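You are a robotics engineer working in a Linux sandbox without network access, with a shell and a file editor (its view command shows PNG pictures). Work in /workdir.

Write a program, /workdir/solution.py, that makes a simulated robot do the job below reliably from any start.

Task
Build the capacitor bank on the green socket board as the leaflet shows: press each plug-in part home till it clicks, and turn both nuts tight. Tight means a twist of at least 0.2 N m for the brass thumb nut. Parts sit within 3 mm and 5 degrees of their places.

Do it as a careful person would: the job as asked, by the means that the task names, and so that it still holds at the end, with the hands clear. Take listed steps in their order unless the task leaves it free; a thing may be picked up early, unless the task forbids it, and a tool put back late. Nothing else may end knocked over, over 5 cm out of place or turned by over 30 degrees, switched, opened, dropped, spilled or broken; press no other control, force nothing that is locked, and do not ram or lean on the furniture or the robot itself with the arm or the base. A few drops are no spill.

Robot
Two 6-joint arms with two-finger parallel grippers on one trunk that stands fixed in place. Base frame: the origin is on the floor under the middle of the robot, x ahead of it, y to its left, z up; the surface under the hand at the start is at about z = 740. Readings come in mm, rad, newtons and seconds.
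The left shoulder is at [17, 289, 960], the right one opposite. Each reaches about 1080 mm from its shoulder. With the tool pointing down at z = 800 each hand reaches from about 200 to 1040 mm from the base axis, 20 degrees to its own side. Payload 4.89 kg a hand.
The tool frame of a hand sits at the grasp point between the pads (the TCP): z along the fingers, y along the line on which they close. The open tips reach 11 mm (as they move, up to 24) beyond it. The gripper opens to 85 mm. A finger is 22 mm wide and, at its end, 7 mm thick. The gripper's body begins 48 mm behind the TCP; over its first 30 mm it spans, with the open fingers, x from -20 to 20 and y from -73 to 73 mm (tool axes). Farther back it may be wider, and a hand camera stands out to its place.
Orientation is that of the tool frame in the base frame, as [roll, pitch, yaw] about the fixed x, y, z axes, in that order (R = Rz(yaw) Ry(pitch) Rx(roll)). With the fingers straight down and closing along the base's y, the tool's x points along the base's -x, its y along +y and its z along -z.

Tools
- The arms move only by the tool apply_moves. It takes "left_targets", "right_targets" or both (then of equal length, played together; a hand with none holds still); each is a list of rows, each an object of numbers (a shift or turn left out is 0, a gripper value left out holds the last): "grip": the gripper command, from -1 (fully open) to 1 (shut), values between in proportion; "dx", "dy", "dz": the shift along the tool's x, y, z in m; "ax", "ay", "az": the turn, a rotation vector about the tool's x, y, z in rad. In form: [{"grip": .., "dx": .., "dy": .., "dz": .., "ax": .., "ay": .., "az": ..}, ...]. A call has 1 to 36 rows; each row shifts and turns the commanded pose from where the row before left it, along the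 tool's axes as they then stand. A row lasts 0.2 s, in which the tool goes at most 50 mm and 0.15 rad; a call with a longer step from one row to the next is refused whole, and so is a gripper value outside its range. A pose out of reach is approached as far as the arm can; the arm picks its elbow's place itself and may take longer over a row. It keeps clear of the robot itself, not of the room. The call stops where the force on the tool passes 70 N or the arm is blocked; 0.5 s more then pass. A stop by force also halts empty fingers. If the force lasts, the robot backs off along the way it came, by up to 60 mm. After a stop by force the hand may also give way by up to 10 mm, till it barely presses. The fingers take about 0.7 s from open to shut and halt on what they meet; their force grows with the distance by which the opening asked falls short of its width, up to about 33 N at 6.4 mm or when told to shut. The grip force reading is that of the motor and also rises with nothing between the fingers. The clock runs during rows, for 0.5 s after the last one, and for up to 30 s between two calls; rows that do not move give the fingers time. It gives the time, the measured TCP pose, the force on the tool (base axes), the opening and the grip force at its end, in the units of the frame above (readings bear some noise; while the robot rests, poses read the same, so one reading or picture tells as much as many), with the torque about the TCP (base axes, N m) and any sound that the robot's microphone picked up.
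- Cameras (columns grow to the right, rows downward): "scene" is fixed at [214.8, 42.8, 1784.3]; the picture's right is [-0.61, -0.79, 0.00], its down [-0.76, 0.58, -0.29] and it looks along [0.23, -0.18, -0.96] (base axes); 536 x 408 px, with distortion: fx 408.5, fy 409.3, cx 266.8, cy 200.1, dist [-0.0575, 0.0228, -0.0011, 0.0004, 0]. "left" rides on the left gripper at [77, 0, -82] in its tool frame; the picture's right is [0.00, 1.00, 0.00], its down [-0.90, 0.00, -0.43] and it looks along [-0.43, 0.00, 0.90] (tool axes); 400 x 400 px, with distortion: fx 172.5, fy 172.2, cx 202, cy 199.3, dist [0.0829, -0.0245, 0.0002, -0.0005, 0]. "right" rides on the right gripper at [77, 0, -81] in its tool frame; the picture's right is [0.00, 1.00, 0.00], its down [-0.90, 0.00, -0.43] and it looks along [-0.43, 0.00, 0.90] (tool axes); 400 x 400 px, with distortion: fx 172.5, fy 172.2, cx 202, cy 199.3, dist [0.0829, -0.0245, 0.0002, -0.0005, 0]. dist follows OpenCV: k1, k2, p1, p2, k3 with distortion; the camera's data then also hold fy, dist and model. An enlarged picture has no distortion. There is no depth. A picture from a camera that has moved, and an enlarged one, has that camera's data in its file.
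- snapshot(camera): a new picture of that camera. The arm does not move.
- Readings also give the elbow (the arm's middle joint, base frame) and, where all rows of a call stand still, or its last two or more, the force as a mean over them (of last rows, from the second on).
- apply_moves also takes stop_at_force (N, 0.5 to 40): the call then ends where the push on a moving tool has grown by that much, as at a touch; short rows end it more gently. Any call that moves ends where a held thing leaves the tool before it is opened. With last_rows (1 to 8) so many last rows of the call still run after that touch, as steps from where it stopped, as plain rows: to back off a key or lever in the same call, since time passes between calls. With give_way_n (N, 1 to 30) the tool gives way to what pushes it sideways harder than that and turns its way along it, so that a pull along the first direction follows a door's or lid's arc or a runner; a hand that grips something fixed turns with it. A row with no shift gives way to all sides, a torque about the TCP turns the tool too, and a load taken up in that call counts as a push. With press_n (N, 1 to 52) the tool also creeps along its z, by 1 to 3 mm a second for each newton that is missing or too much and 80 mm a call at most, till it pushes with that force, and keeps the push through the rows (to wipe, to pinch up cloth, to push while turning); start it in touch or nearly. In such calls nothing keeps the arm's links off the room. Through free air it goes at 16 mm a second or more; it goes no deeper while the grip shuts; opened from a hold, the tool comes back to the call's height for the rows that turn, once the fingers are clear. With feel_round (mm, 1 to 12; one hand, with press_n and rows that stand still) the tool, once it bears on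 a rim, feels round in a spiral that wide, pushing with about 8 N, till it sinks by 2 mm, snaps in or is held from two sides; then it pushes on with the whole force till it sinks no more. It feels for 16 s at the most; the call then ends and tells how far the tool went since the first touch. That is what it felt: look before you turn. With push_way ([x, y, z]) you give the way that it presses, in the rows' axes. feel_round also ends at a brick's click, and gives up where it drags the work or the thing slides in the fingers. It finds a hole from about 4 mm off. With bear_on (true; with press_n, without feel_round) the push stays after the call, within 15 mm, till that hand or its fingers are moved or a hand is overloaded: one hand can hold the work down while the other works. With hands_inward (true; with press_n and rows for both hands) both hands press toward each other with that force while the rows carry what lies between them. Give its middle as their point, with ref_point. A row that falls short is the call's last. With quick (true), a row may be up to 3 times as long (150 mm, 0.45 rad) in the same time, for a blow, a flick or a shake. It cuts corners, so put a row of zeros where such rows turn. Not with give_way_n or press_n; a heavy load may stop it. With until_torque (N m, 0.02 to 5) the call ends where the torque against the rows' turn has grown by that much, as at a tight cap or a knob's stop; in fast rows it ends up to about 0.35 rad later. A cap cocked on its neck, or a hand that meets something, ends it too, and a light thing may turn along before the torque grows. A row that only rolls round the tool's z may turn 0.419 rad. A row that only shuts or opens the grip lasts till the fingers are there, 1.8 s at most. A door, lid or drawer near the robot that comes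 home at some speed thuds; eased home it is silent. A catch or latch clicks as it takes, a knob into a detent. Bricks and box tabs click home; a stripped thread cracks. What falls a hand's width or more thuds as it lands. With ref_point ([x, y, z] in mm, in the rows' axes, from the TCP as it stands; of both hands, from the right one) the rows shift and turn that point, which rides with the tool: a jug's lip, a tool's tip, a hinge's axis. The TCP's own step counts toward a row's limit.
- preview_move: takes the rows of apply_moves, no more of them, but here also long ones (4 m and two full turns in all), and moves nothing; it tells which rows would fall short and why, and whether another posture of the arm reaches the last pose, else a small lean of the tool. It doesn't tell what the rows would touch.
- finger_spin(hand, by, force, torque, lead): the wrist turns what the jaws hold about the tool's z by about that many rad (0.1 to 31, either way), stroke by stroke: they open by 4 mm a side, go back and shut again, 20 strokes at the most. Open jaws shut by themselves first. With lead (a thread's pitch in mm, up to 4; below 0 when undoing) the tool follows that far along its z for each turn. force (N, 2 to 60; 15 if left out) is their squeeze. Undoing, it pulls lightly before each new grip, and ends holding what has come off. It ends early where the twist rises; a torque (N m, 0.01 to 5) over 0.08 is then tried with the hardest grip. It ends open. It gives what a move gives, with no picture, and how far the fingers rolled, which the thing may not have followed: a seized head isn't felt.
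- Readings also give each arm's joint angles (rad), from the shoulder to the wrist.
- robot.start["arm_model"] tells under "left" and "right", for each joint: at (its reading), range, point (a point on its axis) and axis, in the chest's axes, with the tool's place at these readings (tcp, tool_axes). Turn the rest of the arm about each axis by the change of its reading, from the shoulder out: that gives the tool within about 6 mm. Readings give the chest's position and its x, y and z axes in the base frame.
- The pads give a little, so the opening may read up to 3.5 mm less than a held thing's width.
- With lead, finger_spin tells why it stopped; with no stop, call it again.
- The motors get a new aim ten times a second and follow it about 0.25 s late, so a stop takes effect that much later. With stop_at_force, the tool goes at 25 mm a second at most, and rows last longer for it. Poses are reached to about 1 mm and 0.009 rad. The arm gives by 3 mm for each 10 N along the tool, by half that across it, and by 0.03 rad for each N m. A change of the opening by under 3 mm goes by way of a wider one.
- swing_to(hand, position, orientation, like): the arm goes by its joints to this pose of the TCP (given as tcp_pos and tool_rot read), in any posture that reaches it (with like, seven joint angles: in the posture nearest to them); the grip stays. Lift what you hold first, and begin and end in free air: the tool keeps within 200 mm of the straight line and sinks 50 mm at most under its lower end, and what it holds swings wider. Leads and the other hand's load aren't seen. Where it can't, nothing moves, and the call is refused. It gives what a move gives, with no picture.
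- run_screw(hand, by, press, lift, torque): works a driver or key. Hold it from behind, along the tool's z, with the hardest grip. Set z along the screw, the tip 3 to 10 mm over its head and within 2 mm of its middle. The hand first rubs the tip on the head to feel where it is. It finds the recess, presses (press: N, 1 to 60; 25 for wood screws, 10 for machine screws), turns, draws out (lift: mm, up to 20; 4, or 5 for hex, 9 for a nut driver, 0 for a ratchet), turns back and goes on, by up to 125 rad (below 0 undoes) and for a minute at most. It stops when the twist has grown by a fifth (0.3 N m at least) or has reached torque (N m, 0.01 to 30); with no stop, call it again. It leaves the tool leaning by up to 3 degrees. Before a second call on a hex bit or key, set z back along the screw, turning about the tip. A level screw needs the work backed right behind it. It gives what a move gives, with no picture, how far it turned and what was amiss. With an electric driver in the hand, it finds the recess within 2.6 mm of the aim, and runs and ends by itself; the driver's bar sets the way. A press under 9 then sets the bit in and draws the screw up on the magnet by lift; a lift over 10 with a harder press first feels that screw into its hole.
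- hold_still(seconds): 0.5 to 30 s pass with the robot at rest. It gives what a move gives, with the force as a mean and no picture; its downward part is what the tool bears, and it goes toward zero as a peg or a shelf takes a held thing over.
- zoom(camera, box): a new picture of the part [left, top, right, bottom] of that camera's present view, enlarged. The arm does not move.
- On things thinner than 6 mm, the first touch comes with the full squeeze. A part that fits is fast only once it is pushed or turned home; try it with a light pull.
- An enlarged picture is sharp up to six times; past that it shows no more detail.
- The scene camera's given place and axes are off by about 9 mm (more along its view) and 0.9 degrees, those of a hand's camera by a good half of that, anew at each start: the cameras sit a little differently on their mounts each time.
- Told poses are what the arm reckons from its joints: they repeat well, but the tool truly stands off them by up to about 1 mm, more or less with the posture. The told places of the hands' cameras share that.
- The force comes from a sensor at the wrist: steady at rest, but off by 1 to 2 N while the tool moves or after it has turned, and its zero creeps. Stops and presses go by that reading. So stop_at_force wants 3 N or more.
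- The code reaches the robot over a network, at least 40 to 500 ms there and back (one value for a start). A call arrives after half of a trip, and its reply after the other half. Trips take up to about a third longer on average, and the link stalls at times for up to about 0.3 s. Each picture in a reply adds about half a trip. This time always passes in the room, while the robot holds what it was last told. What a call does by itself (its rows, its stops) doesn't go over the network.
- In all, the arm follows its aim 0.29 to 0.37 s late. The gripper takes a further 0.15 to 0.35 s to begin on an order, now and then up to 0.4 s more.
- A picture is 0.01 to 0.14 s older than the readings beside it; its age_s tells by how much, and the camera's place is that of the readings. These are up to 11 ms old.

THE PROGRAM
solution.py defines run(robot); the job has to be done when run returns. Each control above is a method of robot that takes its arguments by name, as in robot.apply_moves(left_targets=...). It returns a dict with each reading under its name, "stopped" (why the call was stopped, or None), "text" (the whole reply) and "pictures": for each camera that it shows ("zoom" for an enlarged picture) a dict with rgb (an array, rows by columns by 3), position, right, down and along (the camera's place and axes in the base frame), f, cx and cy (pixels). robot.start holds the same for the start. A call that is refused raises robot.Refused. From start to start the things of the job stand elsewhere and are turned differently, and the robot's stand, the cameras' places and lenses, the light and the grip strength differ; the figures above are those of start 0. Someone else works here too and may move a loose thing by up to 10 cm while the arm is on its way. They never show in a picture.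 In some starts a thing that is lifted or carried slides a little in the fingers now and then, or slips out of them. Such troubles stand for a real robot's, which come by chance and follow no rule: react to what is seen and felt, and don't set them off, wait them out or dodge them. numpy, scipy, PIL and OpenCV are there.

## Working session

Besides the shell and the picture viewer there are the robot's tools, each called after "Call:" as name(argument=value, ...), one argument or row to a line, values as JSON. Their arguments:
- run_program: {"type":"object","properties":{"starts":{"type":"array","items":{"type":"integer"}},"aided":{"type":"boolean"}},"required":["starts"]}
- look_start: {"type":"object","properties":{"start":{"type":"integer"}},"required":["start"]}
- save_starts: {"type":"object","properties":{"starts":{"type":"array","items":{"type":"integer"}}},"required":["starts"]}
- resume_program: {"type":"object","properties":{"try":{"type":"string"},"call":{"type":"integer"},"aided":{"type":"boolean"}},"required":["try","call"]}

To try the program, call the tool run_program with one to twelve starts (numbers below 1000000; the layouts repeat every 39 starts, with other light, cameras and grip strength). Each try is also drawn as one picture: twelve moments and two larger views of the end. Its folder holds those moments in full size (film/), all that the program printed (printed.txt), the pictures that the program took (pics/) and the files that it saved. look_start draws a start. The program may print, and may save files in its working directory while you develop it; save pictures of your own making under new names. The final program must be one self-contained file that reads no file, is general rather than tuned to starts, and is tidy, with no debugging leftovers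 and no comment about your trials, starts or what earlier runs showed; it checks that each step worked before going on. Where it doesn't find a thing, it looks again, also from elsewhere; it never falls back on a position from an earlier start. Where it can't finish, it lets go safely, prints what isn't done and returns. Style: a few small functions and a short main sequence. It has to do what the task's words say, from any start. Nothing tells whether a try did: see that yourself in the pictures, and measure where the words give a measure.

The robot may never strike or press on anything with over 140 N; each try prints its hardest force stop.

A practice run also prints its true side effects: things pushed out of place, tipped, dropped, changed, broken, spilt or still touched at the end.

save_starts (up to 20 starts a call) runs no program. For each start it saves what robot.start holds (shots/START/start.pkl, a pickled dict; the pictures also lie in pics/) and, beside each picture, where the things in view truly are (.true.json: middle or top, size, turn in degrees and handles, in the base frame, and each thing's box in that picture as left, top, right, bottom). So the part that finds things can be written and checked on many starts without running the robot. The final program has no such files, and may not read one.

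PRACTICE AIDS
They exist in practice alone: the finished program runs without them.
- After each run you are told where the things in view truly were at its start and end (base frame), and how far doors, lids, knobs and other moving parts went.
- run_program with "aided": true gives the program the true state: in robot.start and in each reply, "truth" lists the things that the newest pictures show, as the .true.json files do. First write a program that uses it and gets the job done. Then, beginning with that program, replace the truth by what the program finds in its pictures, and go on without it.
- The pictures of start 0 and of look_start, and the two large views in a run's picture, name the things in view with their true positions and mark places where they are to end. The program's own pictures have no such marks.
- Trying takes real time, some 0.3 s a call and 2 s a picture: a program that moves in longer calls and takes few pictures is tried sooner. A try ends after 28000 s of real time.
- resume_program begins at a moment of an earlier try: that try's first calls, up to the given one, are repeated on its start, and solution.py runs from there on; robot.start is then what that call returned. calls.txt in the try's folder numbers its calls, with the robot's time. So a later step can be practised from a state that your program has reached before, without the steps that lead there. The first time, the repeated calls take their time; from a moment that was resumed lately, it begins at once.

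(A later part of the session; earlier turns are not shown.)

```bash
cd /workdir; cat dev/p2.py
```

```text
# ---------------------------------------------------------------- shapes

class Prism:
    """A convex profile drawn out along z and put in place, with points along its edges."""

    def __init__(self, profile, low, high, place=np.eye(4), spacing=3.0):
        up = np.array([0.0, 0, 1])
        ring = np.c_[profile, np.zeros(len(profile))]
        ahead = np.roll(ring, -1, axis=0)
        sides = np.cross(ahead - ring, up) / norm(ahead - ring, axis=1, keepdims=True)
        self.vertices = carry(place, np.r_[ring + low * up, ring + high * up])
        self.normals = np.r_[sides, [up, -up]] @ place[:3, :3].T
        self.reaches = (self.vertices @ self.normals.T).max(0)
        rows = []
        for a, b, side, before in zip(ring, ahead, sides, np.roll(sides, 1, axis=0)):
            for start, end, other in ((a + low * up, b + low * up, -up), (a + high * up, b + high * up, up),
                                      (a + low * up, a + high * up, before)):
                count = max(1, round(norm(end - start) / spacing))
                rows += [(start + (end - start) * (i + 0.5) / count, (end - start) / norm(end - start), other, side)
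                         for i in range(count)]
        self.edges = np.array(rows) @ place[:3, :3].T   # point, direction and the two faces' normals
        self.edges[:, 0] += place[:3, 3]

    def distance(self, points):
        """How far points lie outside at least; below zero inside."""
        return (points @ self.normals.T - self.reaches).max(-1)


def block(low, high, place=np.eye(4), spacing=3.0):
    return Prism(corners(low[:2], high[:2])[[0, 2, 3, 1]], low[2], high[2], place, spacing)


def rod(radius, low, high, place=np.eye(4), facets=24, spacing=3.0):
    angles = np.arange(facets) * 2 * np.pi / facets
    return Prism(radius * np.c_[np.cos(angles), np.sin(angles)], low, high, place, spacing)


class Shape:
    """A thing made of prisms."""

    def __init__(self, bodies):
        self.bodies = bodies
        self.vertices = np.concatenate([body.vertices for body in bodies])
        self.skin = np.concatenate([self.vertices] + [body.edges[:, 0] for body in bodies])
        self.middle = (self.vertices.min(0) + self.vertices.max(0)) / 2
        self.size = np.ptp(self.vertices, axis=0)

    def distance(self, points):
        return np.min([body.distance(points) for body in self.bodies], axis=0)

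    def centre(self, pose):
        return carry(pose, self.middle)

    def lowest(self, pose):
        return carry(pose, self.vertices)[:, 2].min()

    def clearance(self, pose, things):
        """The least gap between this shape and the things, given as (shape, pose)."""
        least = 30.0
        for other, place in things:
            between = inv(place) @ pose
            for a, b, into_a in ((other, self, between), (self, other, inv(between))):
                points = carry(into_a, b.skin)
                points = points[(np.abs(points - a.middle) < a.size / 2 + max(least, 0)).all(1)]
                if len(points):
                    least = min(least, a.distance(points).min())
        return least


def lettering(lines, half_thickness):
    """Points on both broad faces of a part, and how much ink its label has at each."""
    half, top = max(line[1] for line in lines) + 1, max(line[3] for line in lines) + 1
    low = min(line[2] for line in lines) - 1
    x, z = np.meshgrid(np.arange(-half, half, 0.5), np.arange(low, top, 0.5))
    ink = np.zeros(x.shape, np.float32)
    for text, half_width, foot, head in lines:
        paper = cv2.putText(np.zeros((90, 700), np.uint8), text, (10, 70), cv2.FONT_HERSHEY_SIMPLEX, 2, 255, 7)
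        left, upper, width, height = cv2.boundingRect(paper)
        spots = np.dstack([left + (x / half_width + 1) * width / 2, upper + (head - z) / (head - foot) * height])
        ink += cv2.remap(cv2.GaussianBlur(paper, (0, 0), 4), spots.astype(np.float32), None, cv2.INTER_LINEAR)
    front = np.c_[x.ravel(), np.full(x.size, -half_thickness), z.ravel()]
    return (front, front * (-1, -1, 1)), ink.ravel()


class Kind(Shape):
    """A sort of part. Its frame sits in the middle of its underside: x along its width, z up."""

    def __init__(self, name, colour, bodies, bores=(), pin_x=None, label=None, spin=180, entry=9, rounding=0.8):
        super().__init__(bodies)
        self.name, self.colour, self.label, self.entry = name, colour, label, entry
        self.shade = {'yellow': 'warm', 'brass': 'warm', 'white': None}.get(colour, colour)
        self.spins = [turn('z', angle) for angle in range(0, 360, spin)]
        self.pins = [rod(1.5, -8, 0, shift(x), 6) for x in ((-pin_x, pin_x) if pin_x else ())]
        self.whole, self.pin_shape = Shape(bodies + self.pins), self.pins and Shape(self.pins)
        edges = np.concatenate([body.edges for body in bodies])
        for own, other in ((2, 3), (3, 2)):
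            edges = edges[self.distance(edges[:, 0] + 0.6 * edges[:, own] - 0.3 * edges[:, other]) > 0]
        rims = [bore.edges[np.abs((bore.edges[:, 2] * bore.edges[:, 3]).sum(1)) < 0.1] for bore in bores]
        self.edges = np.concatenate([edges] + [rim[:, [0, 1, 2, 2]] for rim in rims])
        self.sharp = np.arange(len(self.edges)) >= len(edges)
        self.sharp[:len(edges)] = (edges[:, 2] * edges[:, 3]).sum(1) < 0.5
        self.rounding = rounding * (self.sharp & (np.arange(len(self.edges)) < len(edges)))

    def spun(self, pose, rotation):
        """The pose turned about the part's own middle."""
        return pose @ frame(self.middle) @ rotation @ frame(-self.middle)

    def resting(self, rotation, x, y):
        """The part turned so, with its middle at x, y and its lowest point on the table."""
        middle = carry(rotation, self.middle)
        return shift(x - middle[0], y - middle[1], TABLE - self.whole.lowest(rotation)) @ rotation


class Part:
    """A loose part, with how surely it was seen."""

    def __init__(self, kind, pose, score):
        self.kind, self.pose, self.score = kind, pose, score
        self.centre, self.thing = kind.centre(pose), (kind.whole, pose)


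ACROSS = shift(z=19) @ turn('x', 90)
CAPACITOR = Kind('capacitor', 'yellow', [block((-21, -10, 0), (21, 10, 32))], pin_x=14, rounding=1.3,
                 label=lettering([('0.33 uF', 13.2, 18.5, 24), ('1200 V', 12, 10, 15.5)], 10))
SENSOR = Kind('sensor', 'blue', [block((-17, -8, 0), (17, 8, 18.5)), rod(15, -8, 8, ACROSS)],
              bores=[rod(5, -8, 8, ACROSS, 12)], pin_x=10, rounding=1.0)
RESISTOR = Kind('resistor', 'white', [block((-24, -7, 0), (24, 7, 18))], pin_x=18)
BAR = Kind('clamp bar', 'red', [block((-114, -11, 0), (114, 11, 10), spacing=5)],
           bores=[rod(3.65, 0, 10, shift(x), 12) for x in (-102, 102)], entry=21)
NUT = Kind('thumb nut', 'brass', [rod(13, 6, 18), rod(9, 0, 6)], bores=[rod(3.3, 0, 18, facets=12)], spin=30, entry=11)
KINDS = [BAR, CAPACITOR, SENSOR, NUT, RESISTOR]
SURE = 0.72

# The board's frame sits in its middle at the height of the sockets' tops, y along the capacitors' row.
CAPACITOR_SEATS = [shift(20, y) for y in (70, 42, 14, -14, -42, -70)]
SENSOR_SEAT = shift(-38, 52) @ turn('z', 90)
RESISTOR_SEAT = shift(-38, -52) @ turn('z', 90)
STEPS = ([(CAPACITOR, seat) for seat in CAPACITOR_SEATS] + [(SENSOR, SENSOR_SEAT), (RESISTOR, RESISTOR_SEAT)]
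         + [(BAR, shift(20, 0, 33) @ turn('z', 90))] + [(NUT, shift(20, y, 43)) for y in (102, -102)])
HOLES = np.array([carry(seat, (side * pin_x, 0, -0.3)) for side in (-1, 1) for seat, pin_x in
                  [(seat, 14) for seat in CAPACITOR_SEATS] + [(SENSOR_SEAT, 10), (RESISTOR_SEAT, 18)]])
PLATE = Kind('board', 'green', [block((-60, -120, -22), (60, 120, -12), spacing=6)], rounding=0)
BOARD = Shape(PLATE.bodies + [block((-3, -84, -12), (43, 84, 0), spacing=6), block((-49, 32, -12), (-27, 72, 0)),
                              block((-48, -78, -12), (-28, -26, 0))]
              + [rod(radius, -12, top, shift(20, y), 6) for y in (-102, 102) for radius, top in ((7, 33), (4, 54))])
BAR_REST = Shape([block((-70, -6, -10), (70, 6, -3))] + [block((x - 7, -27, -10), (x + 7, 27, 0)) for x in (-75, 75)])
LEAFLET = Shape([Prism([(0, 0), (150, 0), (135, 266)], -211, 211, turn('x', 90), 8)])


def tip(gap):
    """How far the fingers reach beyond the tool's grasp point at this opening."""
    return 24 - 57.15 * (1 - np.sqrt(1 - (gap / 114.3 - 0.122) ** 2))


@functools.cache
def fingers(width, play=0):
    """The room that the fingers take up as they close on this width from so far off each side."""
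    end = tip(width)
    return Shape([block((-11, width / 2, end - 38), (11, width / 2 + play + thickness, end - short), turn('z', side))
                  for thickness, short in ((7, 0), (13, 6)) for side in (0, 180)])


@functools.cache
def hand(width, play):
    """The fingers, their links, the gripper's body, the camera and the wrist."""
    half, end = width / 2 + play, tip(width)
    links = np.array([(half + 13, end - 35), (half + 31.5, end - 45), (68, -62), (68, -93)])
    links = cv2.convexHull(np.r_[links, links * (-1, 1)].astype(np.float32))[:, 0]
    return Shape(fingers(width, play).bodies + [
        Prism(links, -14, 14, turn('z', 90) @ turn('x', 90), 6),
        block((-20, -half - 13, -80), (20, half + 13, end - 38), spacing=6),
        block((-53, -22, -110), (0, 22, -74), spacing=10), block((0, -23, -113), (108, 23, -66), spacing=10),
        rod(45, -150, -78, facets=12, spacing=12), rod(62, -310, -150, facets=12, spacing=20)])


# ---------------------------------------------------------------- pictures

def ramp(values, zero, one):
    return np.clip((values - zero) / (one - zero), 0, 1)


def disc(radius):
    return cv2.getStructuringElement(cv2.MORPH_ELLIPSE, (2 * round(radius) + 1,) * 2)


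COLOURS = {   # from how much redder and yellower than the table a pixel is, and how much brighter
    'yellow': lambda red, yellow, bright: ramp(yellow, 0.35, 0.65) * ramp(red, 0.5, 0.35),
    'brass': lambda red, yellow, bright: ramp(yellow + ramp(bright, 0, 0.3) * 0.2, 0.2, 0.45) * ramp(red, 0.55, 0.4),
    'warm': lambda red, yellow, bright: ramp(yellow + ramp(bright, 0, 0.3) * 0.15, 0.15, 0.4) * ramp(red, 0.8, 0.6),
    'blue': lambda red, yellow, bright: ramp(-red, 0.1, 0.25) * ramp(-yellow, 0.15, 0.35),
    'red': lambda red, yellow, bright: ramp(red, 0.55, 0.8) * ramp(yellow, 0.5, 0.3),
    'green': lambda red, yellow, bright: ramp(-red, 0.1, 0.25) * ramp(yellow, -0.2, -0.1),
    'pink': lambda red, yellow, bright: ramp(red, 0.1, 0.2) * ramp(red, 0.7, 0.6) * ramp(yellow, 0.05, -0.05),
    'white': lambda red, yellow, bright: (ramp(-yellow - red, 0.02, 0.07) * ramp(np.hypot(red, yellow), 0.3, 0.2)
                                          * ramp(bright, -0.5, 0)),
    'table': lambda red, yellow, bright: ramp(np.hypot(red, yellow * 0.6), 0.16, 0.1) * ramp(bright, -1.5, -1.2),
    'marked': lambda red, yellow, bright: ramp(np.hypot(red, yellow), 0.03, 0.07),
}


class View:
    """A picture from a hand camera, with the pose that the hand had."""

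    def __init__(self, arm, picture):
        self.arm, self.told = arm, arm.told
        self.focus, self.centre = picture['f'], (picture['cx'], picture['cy'])
        self.rgb = cv2.GaussianBlur(picture['rgb'].astype(np.float32), (0, 0), 0.7)
        logs = np.log(cv2.GaussianBlur(self.rgb, (0, 0), 0.8) + 8)
        self.tints = np.dstack([logs[..., 0] - logs[..., 1], logs[..., 1] - logs[..., 2],
                                logs[..., 1] - np.percentile(logs[..., 1], 65)]).astype(np.float32)
        self.masks, self.in_front = {}, []

    @property
    def camera(self):
        return frame(self.arm.offset) @ self.told @ self.arm.mount

    def project(self, points):
        seen = carry(inv(self.camera), points)
        return seen[..., :2] / np.maximum(seen[..., 2:], 1) * self.focus + self.centre

    def sample(self, image, points):
        """The image's values where these points appear; not a number outside the picture."""
        spots = self.project(points).astype(np.float32)
        rows = spots.reshape(-1, spots.shape[-2], 2)
        values = np.concatenate([cv2.remap(image, rows[first:first + 30000], None, cv2.INTER_LINEAR,
                                           borderValue=(np.nan,) * 4) for first in range(0, len(rows), 30000)])
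        return values.reshape(spots.shape[:-1] + image.shape[2:])

    def mask(self, colour):
        if colour not in self.masks:
            tints = self.tints - np.r_[self.arm.table_tint, 0].astype(np.float32)
            self.masks[colour] = COLOURS[colour](*tints.transpose(2, 0, 1)).astype(np.float32)
        return self.masks[colour]

    def pixel(self, point):
        """The size of a pixel at this point."""
        return carry(inv(self.camera), point)[2] / self.focus

    def silhouette(self, points):
        """Which pixels a convex thing with these corners covers."""
        hull = cv2.convexHull(np.clip(self.project(points), -1e4, 1e4).round().astype(np.int32))
        covered = cv2.fillConvexPoly(np.zeros(self.rgb.shape[:2], np.uint8), hull, 1)
        return cv2.dilate(covered, np.ones((5, 5))) > 0

    def floor(self, things):
        """For each pixel, how high the thing that it shows may be; the line of sight is free above that."""
        heights = np.full(self.rgb.shape[:2], TABLE + 75, np.float32)
        for colour, height in (('yellow', 22), ('pink', 16), ('green', 11), ('table', 0)):
            heights[self.mask(colour) > 0.5] = TABLE + height
        for shape, pose in things:
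            for body in shape.bodies:
                points = carry(pose, body.vertices)
                covered = self.silhouette(points)
                heights[covered] = np.minimum(heights[covered], TABLE if shape is LEAFLET else points[:, 2].max())
        pixel = (self.camera[2, 3] - TABLE) / self.focus
        return cv2.dilate(cv2.erode(heights, disc(3 / pixel)), disc(4 / pixel))

    def dark_spots(self, radius):
        """The middles of small dark spots of about this radius in pixels."""
        grey = self.rgb.max(axis=2)
        depth = 1 - grey / np.maximum(cv2.morphologyEx(grey, cv2.MORPH_CLOSE, disc(2.5 * radius)), 30)
        labels, count = ndimage.label(depth > 0.4)
        areas = np.bincount(labels.ravel()) / (np.pi * radius ** 2)
        wanted = [i for i in range(1, count + 1) if 0.2 < areas[i] < 4]
        return np.reshape(ndimage.center_of_mass(depth - 0.35, labels, wanted), (-1, 2))[:, ::-1]


class Plan:
    """How much of a colour the views show over a stretch of the table, seen from above."""
    CELL = 2.0

    def __init__(self, views, colour, low, high, z, things=()):
        self.low = np.array(low[:2], float)
        x, y = np.meshgrid(*(np.arange(a, b, self.CELL) for a, b in zip(low[:2], high[:2])), indexing='ij')
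        self.points = np.dstack([x, y, np.full(x.shape, z)])
        masks = [view.mask(colour).copy() for view in views]
        for (shape, pose), (view, mask) in itertools.product(things, zip(views, masks)):
< truncated lines 280-323 >
...g[:, None]
    groups, weights = np.abs(along[shown]).argmax(1), weights[shown]
    weights = weights * (weights.sum() / 3 + 5) / (np.bincount(groups, weights)[groups] + 5)   # short edges count too
    return carry(pose, points[shown]), across[shown] @ pose[:3, :3].T, weights, facing[shown] == 1


def edge_strength(view, colour, points, across, outline, offsets, half):
    """How strong an edge of a thing of this colour each point has, at each offset across it."""
    inner, outer = (points[:, None] + across[:, None] * (offsets + side * half)[:, None] for side in (-1, 1))
    one, other = view.sample(view.rgb, inner), view.sample(view.rgb, outer)
    strength = norm(one - other, axis=2) / (7 + 0.04 * norm(one + other, axis=2))
    if colour:
        within, beyond = (view.sample(view.mask(colour), line) for line in (inner, outer))
        strength *= np.where(outline[:, None], ramp(within, 0, 0.6) * (1 - 0.5 * ramp(beyond, 0.7, 1)),
                             ramp(np.maximum(within, beyond), 0, 0.6))
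    return strength


def refine(kind, pose, views, play=(10, 10, 6, 20, 20, 20), axes=np.eye(4), reaches=(7, 7, 5, 5, 3, 3, 2, 1.3, 1.3)):
    """Moves the pose till the part's edges lie on those in the views; play tells how free it is along the axes."""
    stiffness = np.diag(1 / np.r_[play[:3], np.radians(play[3:])] ** 2)
    gone = np.zeros(6)
    for reach in reaches:
        pivot = frame(kind.centre(pose), axes[:3, :3])
        slopes, misses, trusts = [], [], []
        for view in views:
            points, across, weights, outline = visible_edges(kind, pose, view)
            pixel = view.pixel(pivot[:3, 3])
            offsets = np.linspace(-1, 1, 25) * max(reach, 2 * pixel)
            strength = np.nan_to_num(edge_strength(view, kind.shade, points, across, outline, offsets,
                                                   max(1.3 * pixel, 0.4, reach / 8)))
            best = (np.sqrt(strength) * np.exp(-0.35 * np.linspace(-1, 1, 25) ** 2)).argmax(1)
            local = across @ pivot[:3, :3]
            slopes.append(np.c_[local, np.cross(carry(inv(pivot), points), local)])
            misses.append(offsets[best])
            trusts.append(weights * ramp(strength[np.arange(len(best)), best], 0.25, 1.2))
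        slopes, misses, trusts = (np.concatenate(parts) for parts in (slopes, misses, trusts))
        step = np.zeros(6)
        for scale in (reach, reach / 3, reach / 4):
            weighted = slopes.T * trusts / (1 + ((misses - slopes @ step) / scale) ** 2) / 4
            step = np.linalg.solve(weighted @ slopes + stiffness, weighted @ misses - stiffness @ gone)
        gone += step
        pose = pivot @ nudge(step) @ inv(pivot) @ pose
    return pose


def agreement(kind, pose, views):
    """From 0 to 1, how well the part's edges show in the views at this pose."""
    shares = []
    for view in views:
        points, across, weights, outline = visible_edges(kind, pose, view)
        pixel = view.pixel(kind.centre(pose))
        offsets = np.array([-1, 0, 1, -4, 4]) * max(0.2 + 0.5 * pixel, 0.5)
        strength = edge_strength(view, kind.shade, points, across, outline, offsets, max(1.3 * pixel, 0.4))
        strength = strength[:, :3].max(1) - 0.6 * strength[:, 3:].min(1)
        seen = np.isfinite(strength)
        if seen.mean() > 0.6:
            shares.append(np.average(ramp(strength[seen], 0.2, 0.9), weights=weights[seen]))
    return np.mean(shares) if shares else 0.0


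def pin_evidence(kind, pose, views):
    """How clearly the pins and the label show where this pose has them."""
    evidence = 0.0
    for view in views:
        eye = carry(inv(pose), view.camera[:3, 3])
        for pin in kind.pins:
            points = pin.vertices.mean(0) + np.outer((-2.5, -1, 0.5, 2), (0, 0, 1))
            rays = (eye - points) / norm(eye - points, axis=1, keepdims=True)
            free = kind.distance(points + rays * np.arange(2, 40, 3)[:, None, None]).min(0) > 0.5
            across = np.cross((0, 0, 1), rays)
            across = across / norm(across, axis=1, keepdims=True) @ pose[:3, :3].T
            strength = np.nan_to_num(edge_strength(view, None, carry(pose, points), across, None,
                                                   np.linspace(-2.5, 2.5, 11), 0.8))
            both_sides = np.minimum(strength[:, :5].max(1), strength[:, 6:].max(1))
            evidence += np.mean(free * (ramp(both_sides, 0.3, 1.2) - 0.35)) / 2
        if kind.label and abs(eye[1]) > 0.4 * norm(eye):
            faces, ink = kind.label
            shade = view.sample(view.rgb, carry(pose, faces[int(eye[1] > 0)]))[:, 0]
            if np.isfinite(shade).all() and shade.std() > 0:
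                evidence += np.corrcoef(-shade, ink)[0, 1] - 0.2
    return evidence / len(views)


def merit(kind, pose, views):
    """Ranks the poses of a part: they must match the views and must not reach into the table."""
    sunk = TABLE - kind.whole.lowest(pose)
    return (likeness(kind, pose, views) + 0.25 * pin_evidence(kind, pose, views) + 0.02 * pose[2, 2]
            - 0.03 * max(sunk - 2, 0))


def flips(kind, pose):
    return [pose, kind.spun(pose, turn('y', 180))] if kind.pins and len(kind.bodies) == 1 else [pose]


def levelled(kind, pose):
    """The pose turned about the part's middle till its lowest face is level."""
    upright = pose[:3, np.abs(pose[2, :3]).argmax()]
    axis = np.cross(upright, (0, 0, np.sign(upright[2])))
    pivot = frame(kind.centre(pose))
    return pivot @ nudge(np.r_[0, 0, 0, axis / np.sinc(np.arcsin(norm(axis)) / np.pi)]) @ inv(pivot) @ pose


def settle(kind, pose, views):
    """Polishes a fit, and takes the part as level where that matches the views as well."""
    pose = refine(kind, pose, views, reaches=(3, 2, 2, 2, 1.3, 1.3, 1.3))
    level = refine(kind, levelled(kind, pose), views, (3, 3, 3, 0.01, 0.01, 5), reaches=(3, 2, 2, 1.3, 1.3))
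    as_good = agreement(kind, level, views) > agreement(kind, pose, views) - 0.04
    return level if as_good or apart(level, pose)[1] < 9 else pose


def likeness(kind, pose, views):
    """From 0 to 1, how surely the views show such a part there. A nut must also show its dark bore."""
    inside = carry(pose, kind.middle + (kind.skin - kind.middle) * np.array([0.5, 0.8])[:, None, None])
    fills = np.array([view.sample(view.mask(kind.colour), inside) for view in views])
    fill = np.nansum(fills) / max(np.isfinite(fills).sum(), 1)
    score = agreement(kind, pose, views) * ramp(fill, 0, 0.35 if kind.colour == 'white' else 0.85)
    if kind is NUT:
        face = 18 if pose[2, 2] > 0 else 0
        points = carry(pose, [(0, 0, face), (7, 0, face), (-7, 0, face), (0, 7, face), (0, -7, face)])
        shades = np.array([view.sample(view.rgb, points)[:, 0] for view in views])
        score *= 0.7 + 0.3 * np.nan_to_num(ramp(shades[:, 0] / shades[:, 1:].min(1), 0.9, 0.6)).max()
    return score


def fit_in_fingers(kind, expected, tool, views):
    """The pose of a held part: the expected one, unless the views show that it has slid between the pads."""
    pivot = frame(kind.centre(expected), tool[:3, :3])
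    tilt = 4 if kind is BAR else 20
    fits = [refine(kind, expected, views, (0.5, 0.3, 0.5, 0.3, 0.4, 0.3), tool, (2, 1.3, 1, 1))]
    for x, z, angle in itertools.product((0, -7, 7), (0, 7), (0, -tilt, tilt)):
        seed = pivot @ shift(x, 0, z) @ turn('y', angle) @ inv(pivot) @ expected
        fits.append(refine(kind, seed, views, (8, 0.3, 8, 0.5, 20, 0.5), tool, (5, 4, 3, 3, 2, 2, 1.3, 1, 1, 1)))
    return max(fits, key=lambda fit: agreement(kind, fit, views) + 0.04 * (fit is fits[0])
               - sum(apart(fit, expected)) / 300)


def within(points, things, margin=2):
    return np.any([shape.distance(carry(inv(pose), points)) < margin for shape, pose in things], axis=0)


def ground(point, things):
    """How far above the table something rests that lies on these things at this point."""
    heights = np.arange(0, 66)
    return (heights * within(np.r_[point[:2], TABLE] + np.outer(heights, (0, 0, 1)), things, 0.5)).max()


def find_parts(kind, views, low, high, things):
    """The parts of this kind on a stretch of the table, apart from the things known already."""
    margin = kind.size.max() / 2 + 16
    plan = Plan(views, kind.colour, low - margin, high + margin, TABLE + 16, things)
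    tilts = [turn('x', a) for a in ((0, 90) if kind is BAR else (0, 55, 90, 125, 180))]
    tilts += [] if kind in (BAR, NUT) else [turn('y', 90)]
    yaws = np.arange(0, 180, 3) if kind is BAR else np.arange(0, 360, 15)
    matches = [plan.match(carry(tilt, kind.vertices - kind.middle), yaws) for tilt in tilts]
    overall = np.max([scores for scores, _ in matches], axis=0)
    inside = ((plan.points[..., :2] > low) & (plan.points[..., :2] < high)).all(2)
    peaks = np.argwhere((overall == ndimage.maximum_filter(overall, 9)) & (overall > 0.3) & inside)
    peaks = [(i, j) for i, j in peaks if not within(plan.points[i, j], [t for t in things if t[0] is not BOARD])]
    found = []
    for i, j in sorted(peaks, key=lambda cell: -overall[cell])[:16]:
        near = [view for view in views if np.isfinite(view.sample(view.rgb, plan.points[i, j][None])).all()]
        window = np.s_[max(i - 3, 0):i + 4, max(j - 3, 0):j + 4]
        poses, raised = [], shift(z=ground(plan.points[i, j], things))
        for tilt, (scores, turns) in zip(tilts, matches):
            cell = np.unravel_index(scores[window].argmax(), scores[window].shape)
            for flip in (0,) if kind is BAR else (0, 180):
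                seed = kind.resting(turn('z', turns[window][cell] + flip) @ tilt, *plan.points[window][cell][:2])
                poses += flips(kind, refine(kind, raised @ seed, near))
        pose = settle(kind, max(poses, key=lambda pose: merit(kind, pose, near)), near)
        found.append(Part(kind, pose, likeness(kind, pose, near)))
    distinct = []
    for part in sorted(found, key=lambda part: -part.score):
        if part.score > 0.5 and not within(part.centre, things + [other.thing for other in distinct]):
            distinct.append(part)
    return distinct


# ---------------------------------------------------------------- the board and the cameras

def match_holes(view, board, doubt):
    """Which of the board's holes the view shows, and where; they may lie off by the doubt."""
    pixel = view.pixel(board[:3, 3])
    expected, spots = view.project(carry(board, HOLES)), view.dark_spots(1.7 / pixel)
    basis = np.c_[expected, np.ones(len(HOLES))]
    slides = (spots[:, None] - expected).reshape(-1, 2)
    best, most = (np.zeros(0, int), np.zeros((0, 2))), 10
    for slide in slides[norm(slides, axis=1) * pixel < doubt]:
        moved = expected + slide
        for tolerance in (8, 5, 3, 2):
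            gaps = norm(moved[:, None] - spots, axis=2) * pixel
            which = np.flatnonzero(gaps.min(1) < min(tolerance, doubt))
            where = spots[gaps.argmin(1)[which]]
            if len(which) > 5:
                moved = basis @ np.linalg.lstsq(basis[which], where, rcond=None)[0]
        worth = ramp(gaps.min(1), 3, 0).sum()
        if worth > most:
            best, most = (which, where), worth
    return best


def calibrate(arms, views, board):
    """Fits the board's pose, both cameras' mounts and the offset between the arms to the holes seen."""
    mounts = [arm.mount for arm in arms]
    spread = np.r_[50, 50, 1, 5, ([7] * 3 + [0.012] * 3) * 2, [0.7] * 3]

    def adopt(values):
        for arm, mount, change in zip(arms, mounts, (values[4:10], values[10:16])):
            arm.mount, arm.offset = mount @ nudge(change), values[16:] * arm.side / 2
        return frame(values[:3]) @ board @ turn('z', values[3])

    def misses(values):
        holes = carry(adopt(values), HOLES)
        return np.concatenate([(view.project(holes[which]) - spots).ravel() * view.pixel(board[:3, 3]) / 0.7
                               for view, (which, spots) in zip(views, sightings)] + [values / spread])

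    values = np.zeros(len(spread))
    for doubt in (30, 5, 2):
        sightings = [match_holes(view, adopt(values), doubt) for view in views]
        values = least_squares(misses, values, x_scale=spread, loss='soft_l1').x
    useful = [view.arm for view, (which, _) in zip(views, sightings) if len(which)]
    if min(map(useful.count, arms)) < 4 or np.abs(values / spread).max() > 5 or misses(values).std() > 0.7:
        adopt(np.zeros(len(spread)))
        raise Trouble('the holes of the board do not show clearly')
    return adopt(values)


def learn_table_tint(arm, views):
    """Notes the colour that the table in front of the robot has in this arm's camera."""
    x, y = np.meshgrid(np.arange(320, 560, 4), np.arange(-50, 250, 4) * arm.side)
    points = np.dstack([x, y, np.full(x.shape, TABLE)])
    tints = np.concatenate([view.sample(view.tints, points) for view in views if view.arm is arm])
    arm.table_tint = np.nanmedian(tints, axis=(0, 1))[:2]


def find_plate(views, low, high):
    """The pose of the board from its green plate, and how well that shows."""
    rough, _ = Plan(views, 'green', low, high, TABLE + 10).best(60, 120, np.arange(-40, 41, 2), 10)
    pose = refine(PLATE, at_height(rough, SOCKET_TOP), views, (10, 10, 0.01, 0.01, 0.01, 5))
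    return pose, agreement(PLATE, pose, views)


def find_leaflet(views, board):
    """The pose of the leaflet's foot, from the lines printed between its panels."""
    up, across = np.arange(14, 140, 14), np.arange(-190, 200, 20)
    lines = np.array([(0, y, z) for y in np.arange(-202, 203, 101) for z in up]
                     + [(0, y, z) for y in across for z in (0, 8, 145)])
    lines = carry(turn('y', 27), lines)
    ridges = []
    for view in views:
        grey = view.rgb.mean(2)
        depth = 1 - grey / np.maximum(cv2.morphologyEx(grey, cv2.MORPH_CLOSE, np.ones((7, 7))), 30)
        paper = ramp(ndimage.grey_opening(grey, 3) / np.percentile(grey, 80), 0.4, 0.6)
        ridges.append((ramp(depth, 0.02, 0.1) * paper).astype(np.float32))
    best = np.array([150.0, 0, 0])
    for steps, counts in (((4, 4, 1.5), (16, 28, 7)), ((1, 1, 0.4), (9, 4, 4))):
        grid = best + steps * (np.indices(2 * np.array(counts) + 1).reshape(3, -1).T - counts)
        turned = {yaw: carry(turn('z', yaw), lines) for yaw in set(grid[:, 2])}
        points = np.array([turned[yaw] + (x, y, 0) for x, y, yaw in grid]) + (*board[:2, 3], TABLE)
        total, count = 0, 0
        for view, ridge in zip(views, ridges):
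            size = int(1.2 * steps[0] / view.pixel(board[:3, 3])) | 1
            values = view.sample(cv2.dilate(ridge, np.ones((size, size))) - cv2.blur(ridge, (31, 31)), points)
            total, count = total + np.nansum(values, 1), count + np.isfinite(values).sum(1)
        scores = total / (count + 60)
        best = grid[scores.argmax()]
    if scores.max() < 0.11:
        raise Trouble('the leaflet does not show clearly')
    return shift(*board[:2, 3] + best[:2], TABLE) @ turn('z', best[2])
```

```bash
cd /workdir; cat dev/p3.py
```

```text
# ---------------------------------------------------------------- planning grips

PAD = np.array([(x, 0, -z) for x in range(-10, 11, 2) for z in range(3, 37, 2)], float)
APPROACH = 35
HANDOVER = 1.5


class Grip:
    """A way to hold a part: the tool's pose in the part's frame. The firmer the hold, the lower its cost."""

    def __init__(self, kind, pose):
        self.kind, self.pose = kind, pose
        self.width = round(kind.size[np.abs(pose[:3, 1]).argmax()])
        self.lean = np.degrees(np.arccos(np.clip(-pose[2, 2], -1, 1)))
        pads = PAD + (0, 0, tip(self.width))
        touching = np.all([kind.distance(carry(pose, pads + (0, side * (self.width / 2 - 0.6), 0))) < 0
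                           for side in (-1, 1)], axis=0)
        part = carry(inv(pose), np.r_[[kind.middle], kind.whole.vertices])
        self.area, self.off_centre, depth = 4 * touching.sum(), abs(part[0, 0]), tip(self.width) - part[:, 2].min()
        self.cost = np.inf
        if self.area > 40 and depth < 36:
            self.cost = 200 / self.area + norm(pads[touching].mean(0) - part[0]) / 25 + depth / 100

    def seating_cost(self):
        """How ill this grip suits putting the part in its place."""
        most_lean, most_off = (4, 2) if self.kind is NUT else (22, 40 if self.kind is BAR else 9)
        if self.lean > most_lean or self.off_centre > most_off or self.kind is CAPACITOR and self.width < 40:
            return np.inf
        return self.cost + self.lean / 20 + self.off_centre / 8


@functools.cache
def grips(kind):
    """All the usable ways to hold a part of this kind."""
    closings = [turn('z', 90), np.eye(4), turn('x', 90)]
    if kind is NUT:
        closings = kind.spins[:6] + closings[2:]
    found = []
    for closing, angle in itertools.product(closings, range(0, 360, 15)):
        axes = frame(kind.middle) @ closing @ turn('y', angle)
        width = kind.size[np.abs(axes[:3, 1]).argmax()]
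        for across, depth in itertools.product((0, -8, 8, -15, 15), (-9, -6, -3, 0, 3, 5, 7, 10, 13)):
            pose = axes @ shift(across, 0, depth - tip(min(width, 80)))
            if width < 60 and Grip(kind, pose).cost < np.inf and (
                    not kind.pins or fingers(round(width), 7).clearance(pose, [(kind.pin_shape, np.eye(4))]) > 2):
                found += [Grip(kind, pose), Grip(kind, pose @ turn('z', 180))]
    return found


def sweep(tool):
    """Poses along the last stretch of a hand's way to a part."""
    return [tool @ shift(z=-back) for back in (0, APPROACH / 2, APPROACH)]


@functools.cache
def can_share(giving, taking, margin=3):
    """Whether two hands can hold a part together, and come and go."""
    angle = np.degrees(np.arccos(np.clip(giving.pose[:3, 2] @ taking.pose[:3, 2], -1, 1)))
    pairs = [(giving.pose, pose) for pose in sweep(taking.pose)] + [(sweep(giving.pose)[1], taking.pose)]
    return 55 < angle < 155 and all(
        model(giving.width, 5).clearance(one, [(model(taking.width, 5), other)]) > margin
        for model in (fingers, hand) for one, other in pairs)


def meeting(giver, giving, taker, taking):
    """Where to hold a part so that both arms reach it with these grips, or None."""
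    a, b = giving.pose[:3, 2], taking.pose[:3, 2]
    across, down = (a - b) / norm(a - b), (a + b) / norm(a + b)
    axes = np.diag((giver.side, -giver.side, -1)) @ np.array([np.cross(across, down), across, down])
    for yaw, roll in itertools.product((0, 30, -30), (0, 20, -20)):
        pose = shift(430) @ turn('z', yaw) @ turn('x', roll) @ frame(axes=axes) @ frame(-giving.kind.middle)
        lowest = min(giving.kind.whole.lowest(pose), *(hand(grip.width, 7).lowest(pose @ grip.pose)
                                                       for grip in (giving, taking)))
        pose = shift(z=FREE_AIR - lowest) @ pose
        if all(arm.solve(pose @ grip.pose @ shift(z=-back)) is not None
               for arm, grip in ((giver, giving), (taker, taking)) for back in (0, 90)):
            return pose
    return None


class Surroundings:
    """The room round a loose part: the things known to be there, and what fresh views show to be free."""

    def __init__(self, part, things, views):
        self.part, self.things, self.views = part, things, views
        self.floors = [view.floor(things + [part.thing]) for view in views]

    def admit(self, shape, pose, margin):
        points = carry(pose, shape.skin)
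        points = points[points[:, 2] < TABLE + 77]
        points = points[self.part.kind.distance(carry(inv(self.part.pose), points)) > 3.4]
        seen_free = not len(points) or np.any([view.sample(floor, points) < points[:, 2] - 1
                                               for view, floor in zip(self.views, self.floors)], axis=0).all()
        return seen_free and shape.clearance(shift(z=margin - 1) @ pose, self.things) > margin


Route = collections.namedtuple('Route', 'cost grip meeting')
Pick = collections.namedtuple('Pick', 'cost arm grip play part views')


class Planner:
    """Chooses the grips that bring a part from the table to one seat."""

    def __init__(self, bench, kind, place):
        self.bench, self.arms, self.kind, self.place = bench, bench.arms, kind, place
        self.finals = sorted((grip for grip in grips(kind) if grip.seating_cost < np.inf and grip.off_centre < 1),
                             key=lambda grip: grip.seating_cost)
        self.route = functools.cache(self.route)

    @property
    def seat(self):
        return self.bench.board @ self.place

    def other(self, arm):
        return self.arms[arm is self.arms[0]]

    def seated(self, arm, grip):
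        """The tool's pose when the part, held so, is in its seat; None where that cannot be."""
        if grip.seating_cost < np.inf:
            tools = [self.seat @ spin @ grip.pose for spin in self.kind.spins]
            for tool in sorted(tools, key=lambda tool: apart(tool, DOWN)[1] + apart(tool, arm.tool)[1] / 2):
                room = hand(grip.width, 4).clearance(shift(z=2) @ tool, self.bench.fixed)
                if room > 3 and arm.solve(tool) is not None:
                    return tool
        return None

    def route(self, arm, grip):
        """How to go on with a part held so: with this grip, with the other hand's, or by laying it aside."""
        taker = self.other(arm)
        best = Route(self.finals[0].seating_cost + 5, None, None)
        if grip.seating_cost < best.cost and self.seated(arm, grip) is not None:
            best = Route(grip.seating_cost, grip, None)
        for final in self.finals:
            cost = final.seating_cost + HANDOVER
            if cost < best.cost and can_share(grip, final) and self.seated(taker, final) is not None:
                pose = meeting(arm, grip, taker, final)
                if pose is not None:
                    return Route(cost, final, pose)
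        return best

    def pick(self, room):
        """The best way to lift a part, or None if it is hemmed in."""
        part, options, best = room.part, [], None
        if self.kind.whole.clearance(shift(z=8) @ part.pose, room.things) < -2:
            return None
        for grip in grips(self.kind):
            tool = part.pose @ grip.pose
            if tool[2, 2] < -0.75 and fingers(grip.width, 4).lowest(tool) > TABLE + 2:
                cost = grip.cost + np.arccos(min(-tool[2, 2], 1)) * 2.5 + apart(tool, DOWN)[1] / 600
                onward = min(grip.seating_cost, self.finals[0].seating_cost + HANDOVER)
                options += [(cost + extra, onward, grip, play, margin)
                            for extra, play, margin in ((0, 7, 5), (0.5, 5, 3), (1.2, 3.5, 1.2))]
        for cost, onward, grip, play, margin in sorted(options, key=lambda option: option[0] + option[1]):
            if best and cost + onward > best.cost:
                break
            tool = part.pose @ grip.pose
            if all(room.admit(hand(grip.width, play), pose, margin) for pose in sweep(tool)):
                for arm in self.arms:
                    if all(arm.solve(pose) is not None for pose in (tool, shift(z=110) @ tool)):
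                        total = cost + max(0, -arm.side * tool[1, 3]) / 300 + self.route(arm, grip).cost
                        if not best or total < best.cost:
                            best = Pick(total, arm, grip, play, part, room.views)
        return best

    def drag(self, room):
        """An arm, a pose for its shut fingertips on a hemmed-in part, and a shift that draws the part clear."""
        part, ways = room.part, []
        for heading in range(0, 360, 20):
            way = turn('z', heading)[:3, 0]
            poses = [frame(way * length + (0, 0, 4)) @ part.pose for length in (10, 20, 30, 40)]
            inward = way[:2] @ ((self.seat[0, 3] - 150, self.seat[1, 3]) - part.centre[:2])
            if inward > 0 and all(room.admit(self.kind, pose, -1) for pose in poses):
                ways.append((self.kind.clearance(poses[-1], room.things), way * 40))
        top = (*part.centre[:2], carry(part.pose, self.kind.vertices)[:, 2].max())
        for _, way in sorted(ways, key=lambda option: -option[0]):
            for tilt, yaw, arm in itertools.product((0, -15, 15, -30), range(0, 360, 30), self.arms):
                tool = frame(top) @ turn('z', yaw) @ DOWN @ turn('y', tilt) @ shift(z=-tip(0))
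                poses = [frame(way * share + (0, 0, 4)) @ tool for share in (0, 0.5, 1)]
                if all(room.admit(hand(0, 0), pose, 3) and arm.solve(pose) is not None for pose in poses):
                    return arm, tool, frame(way)
        return None
```

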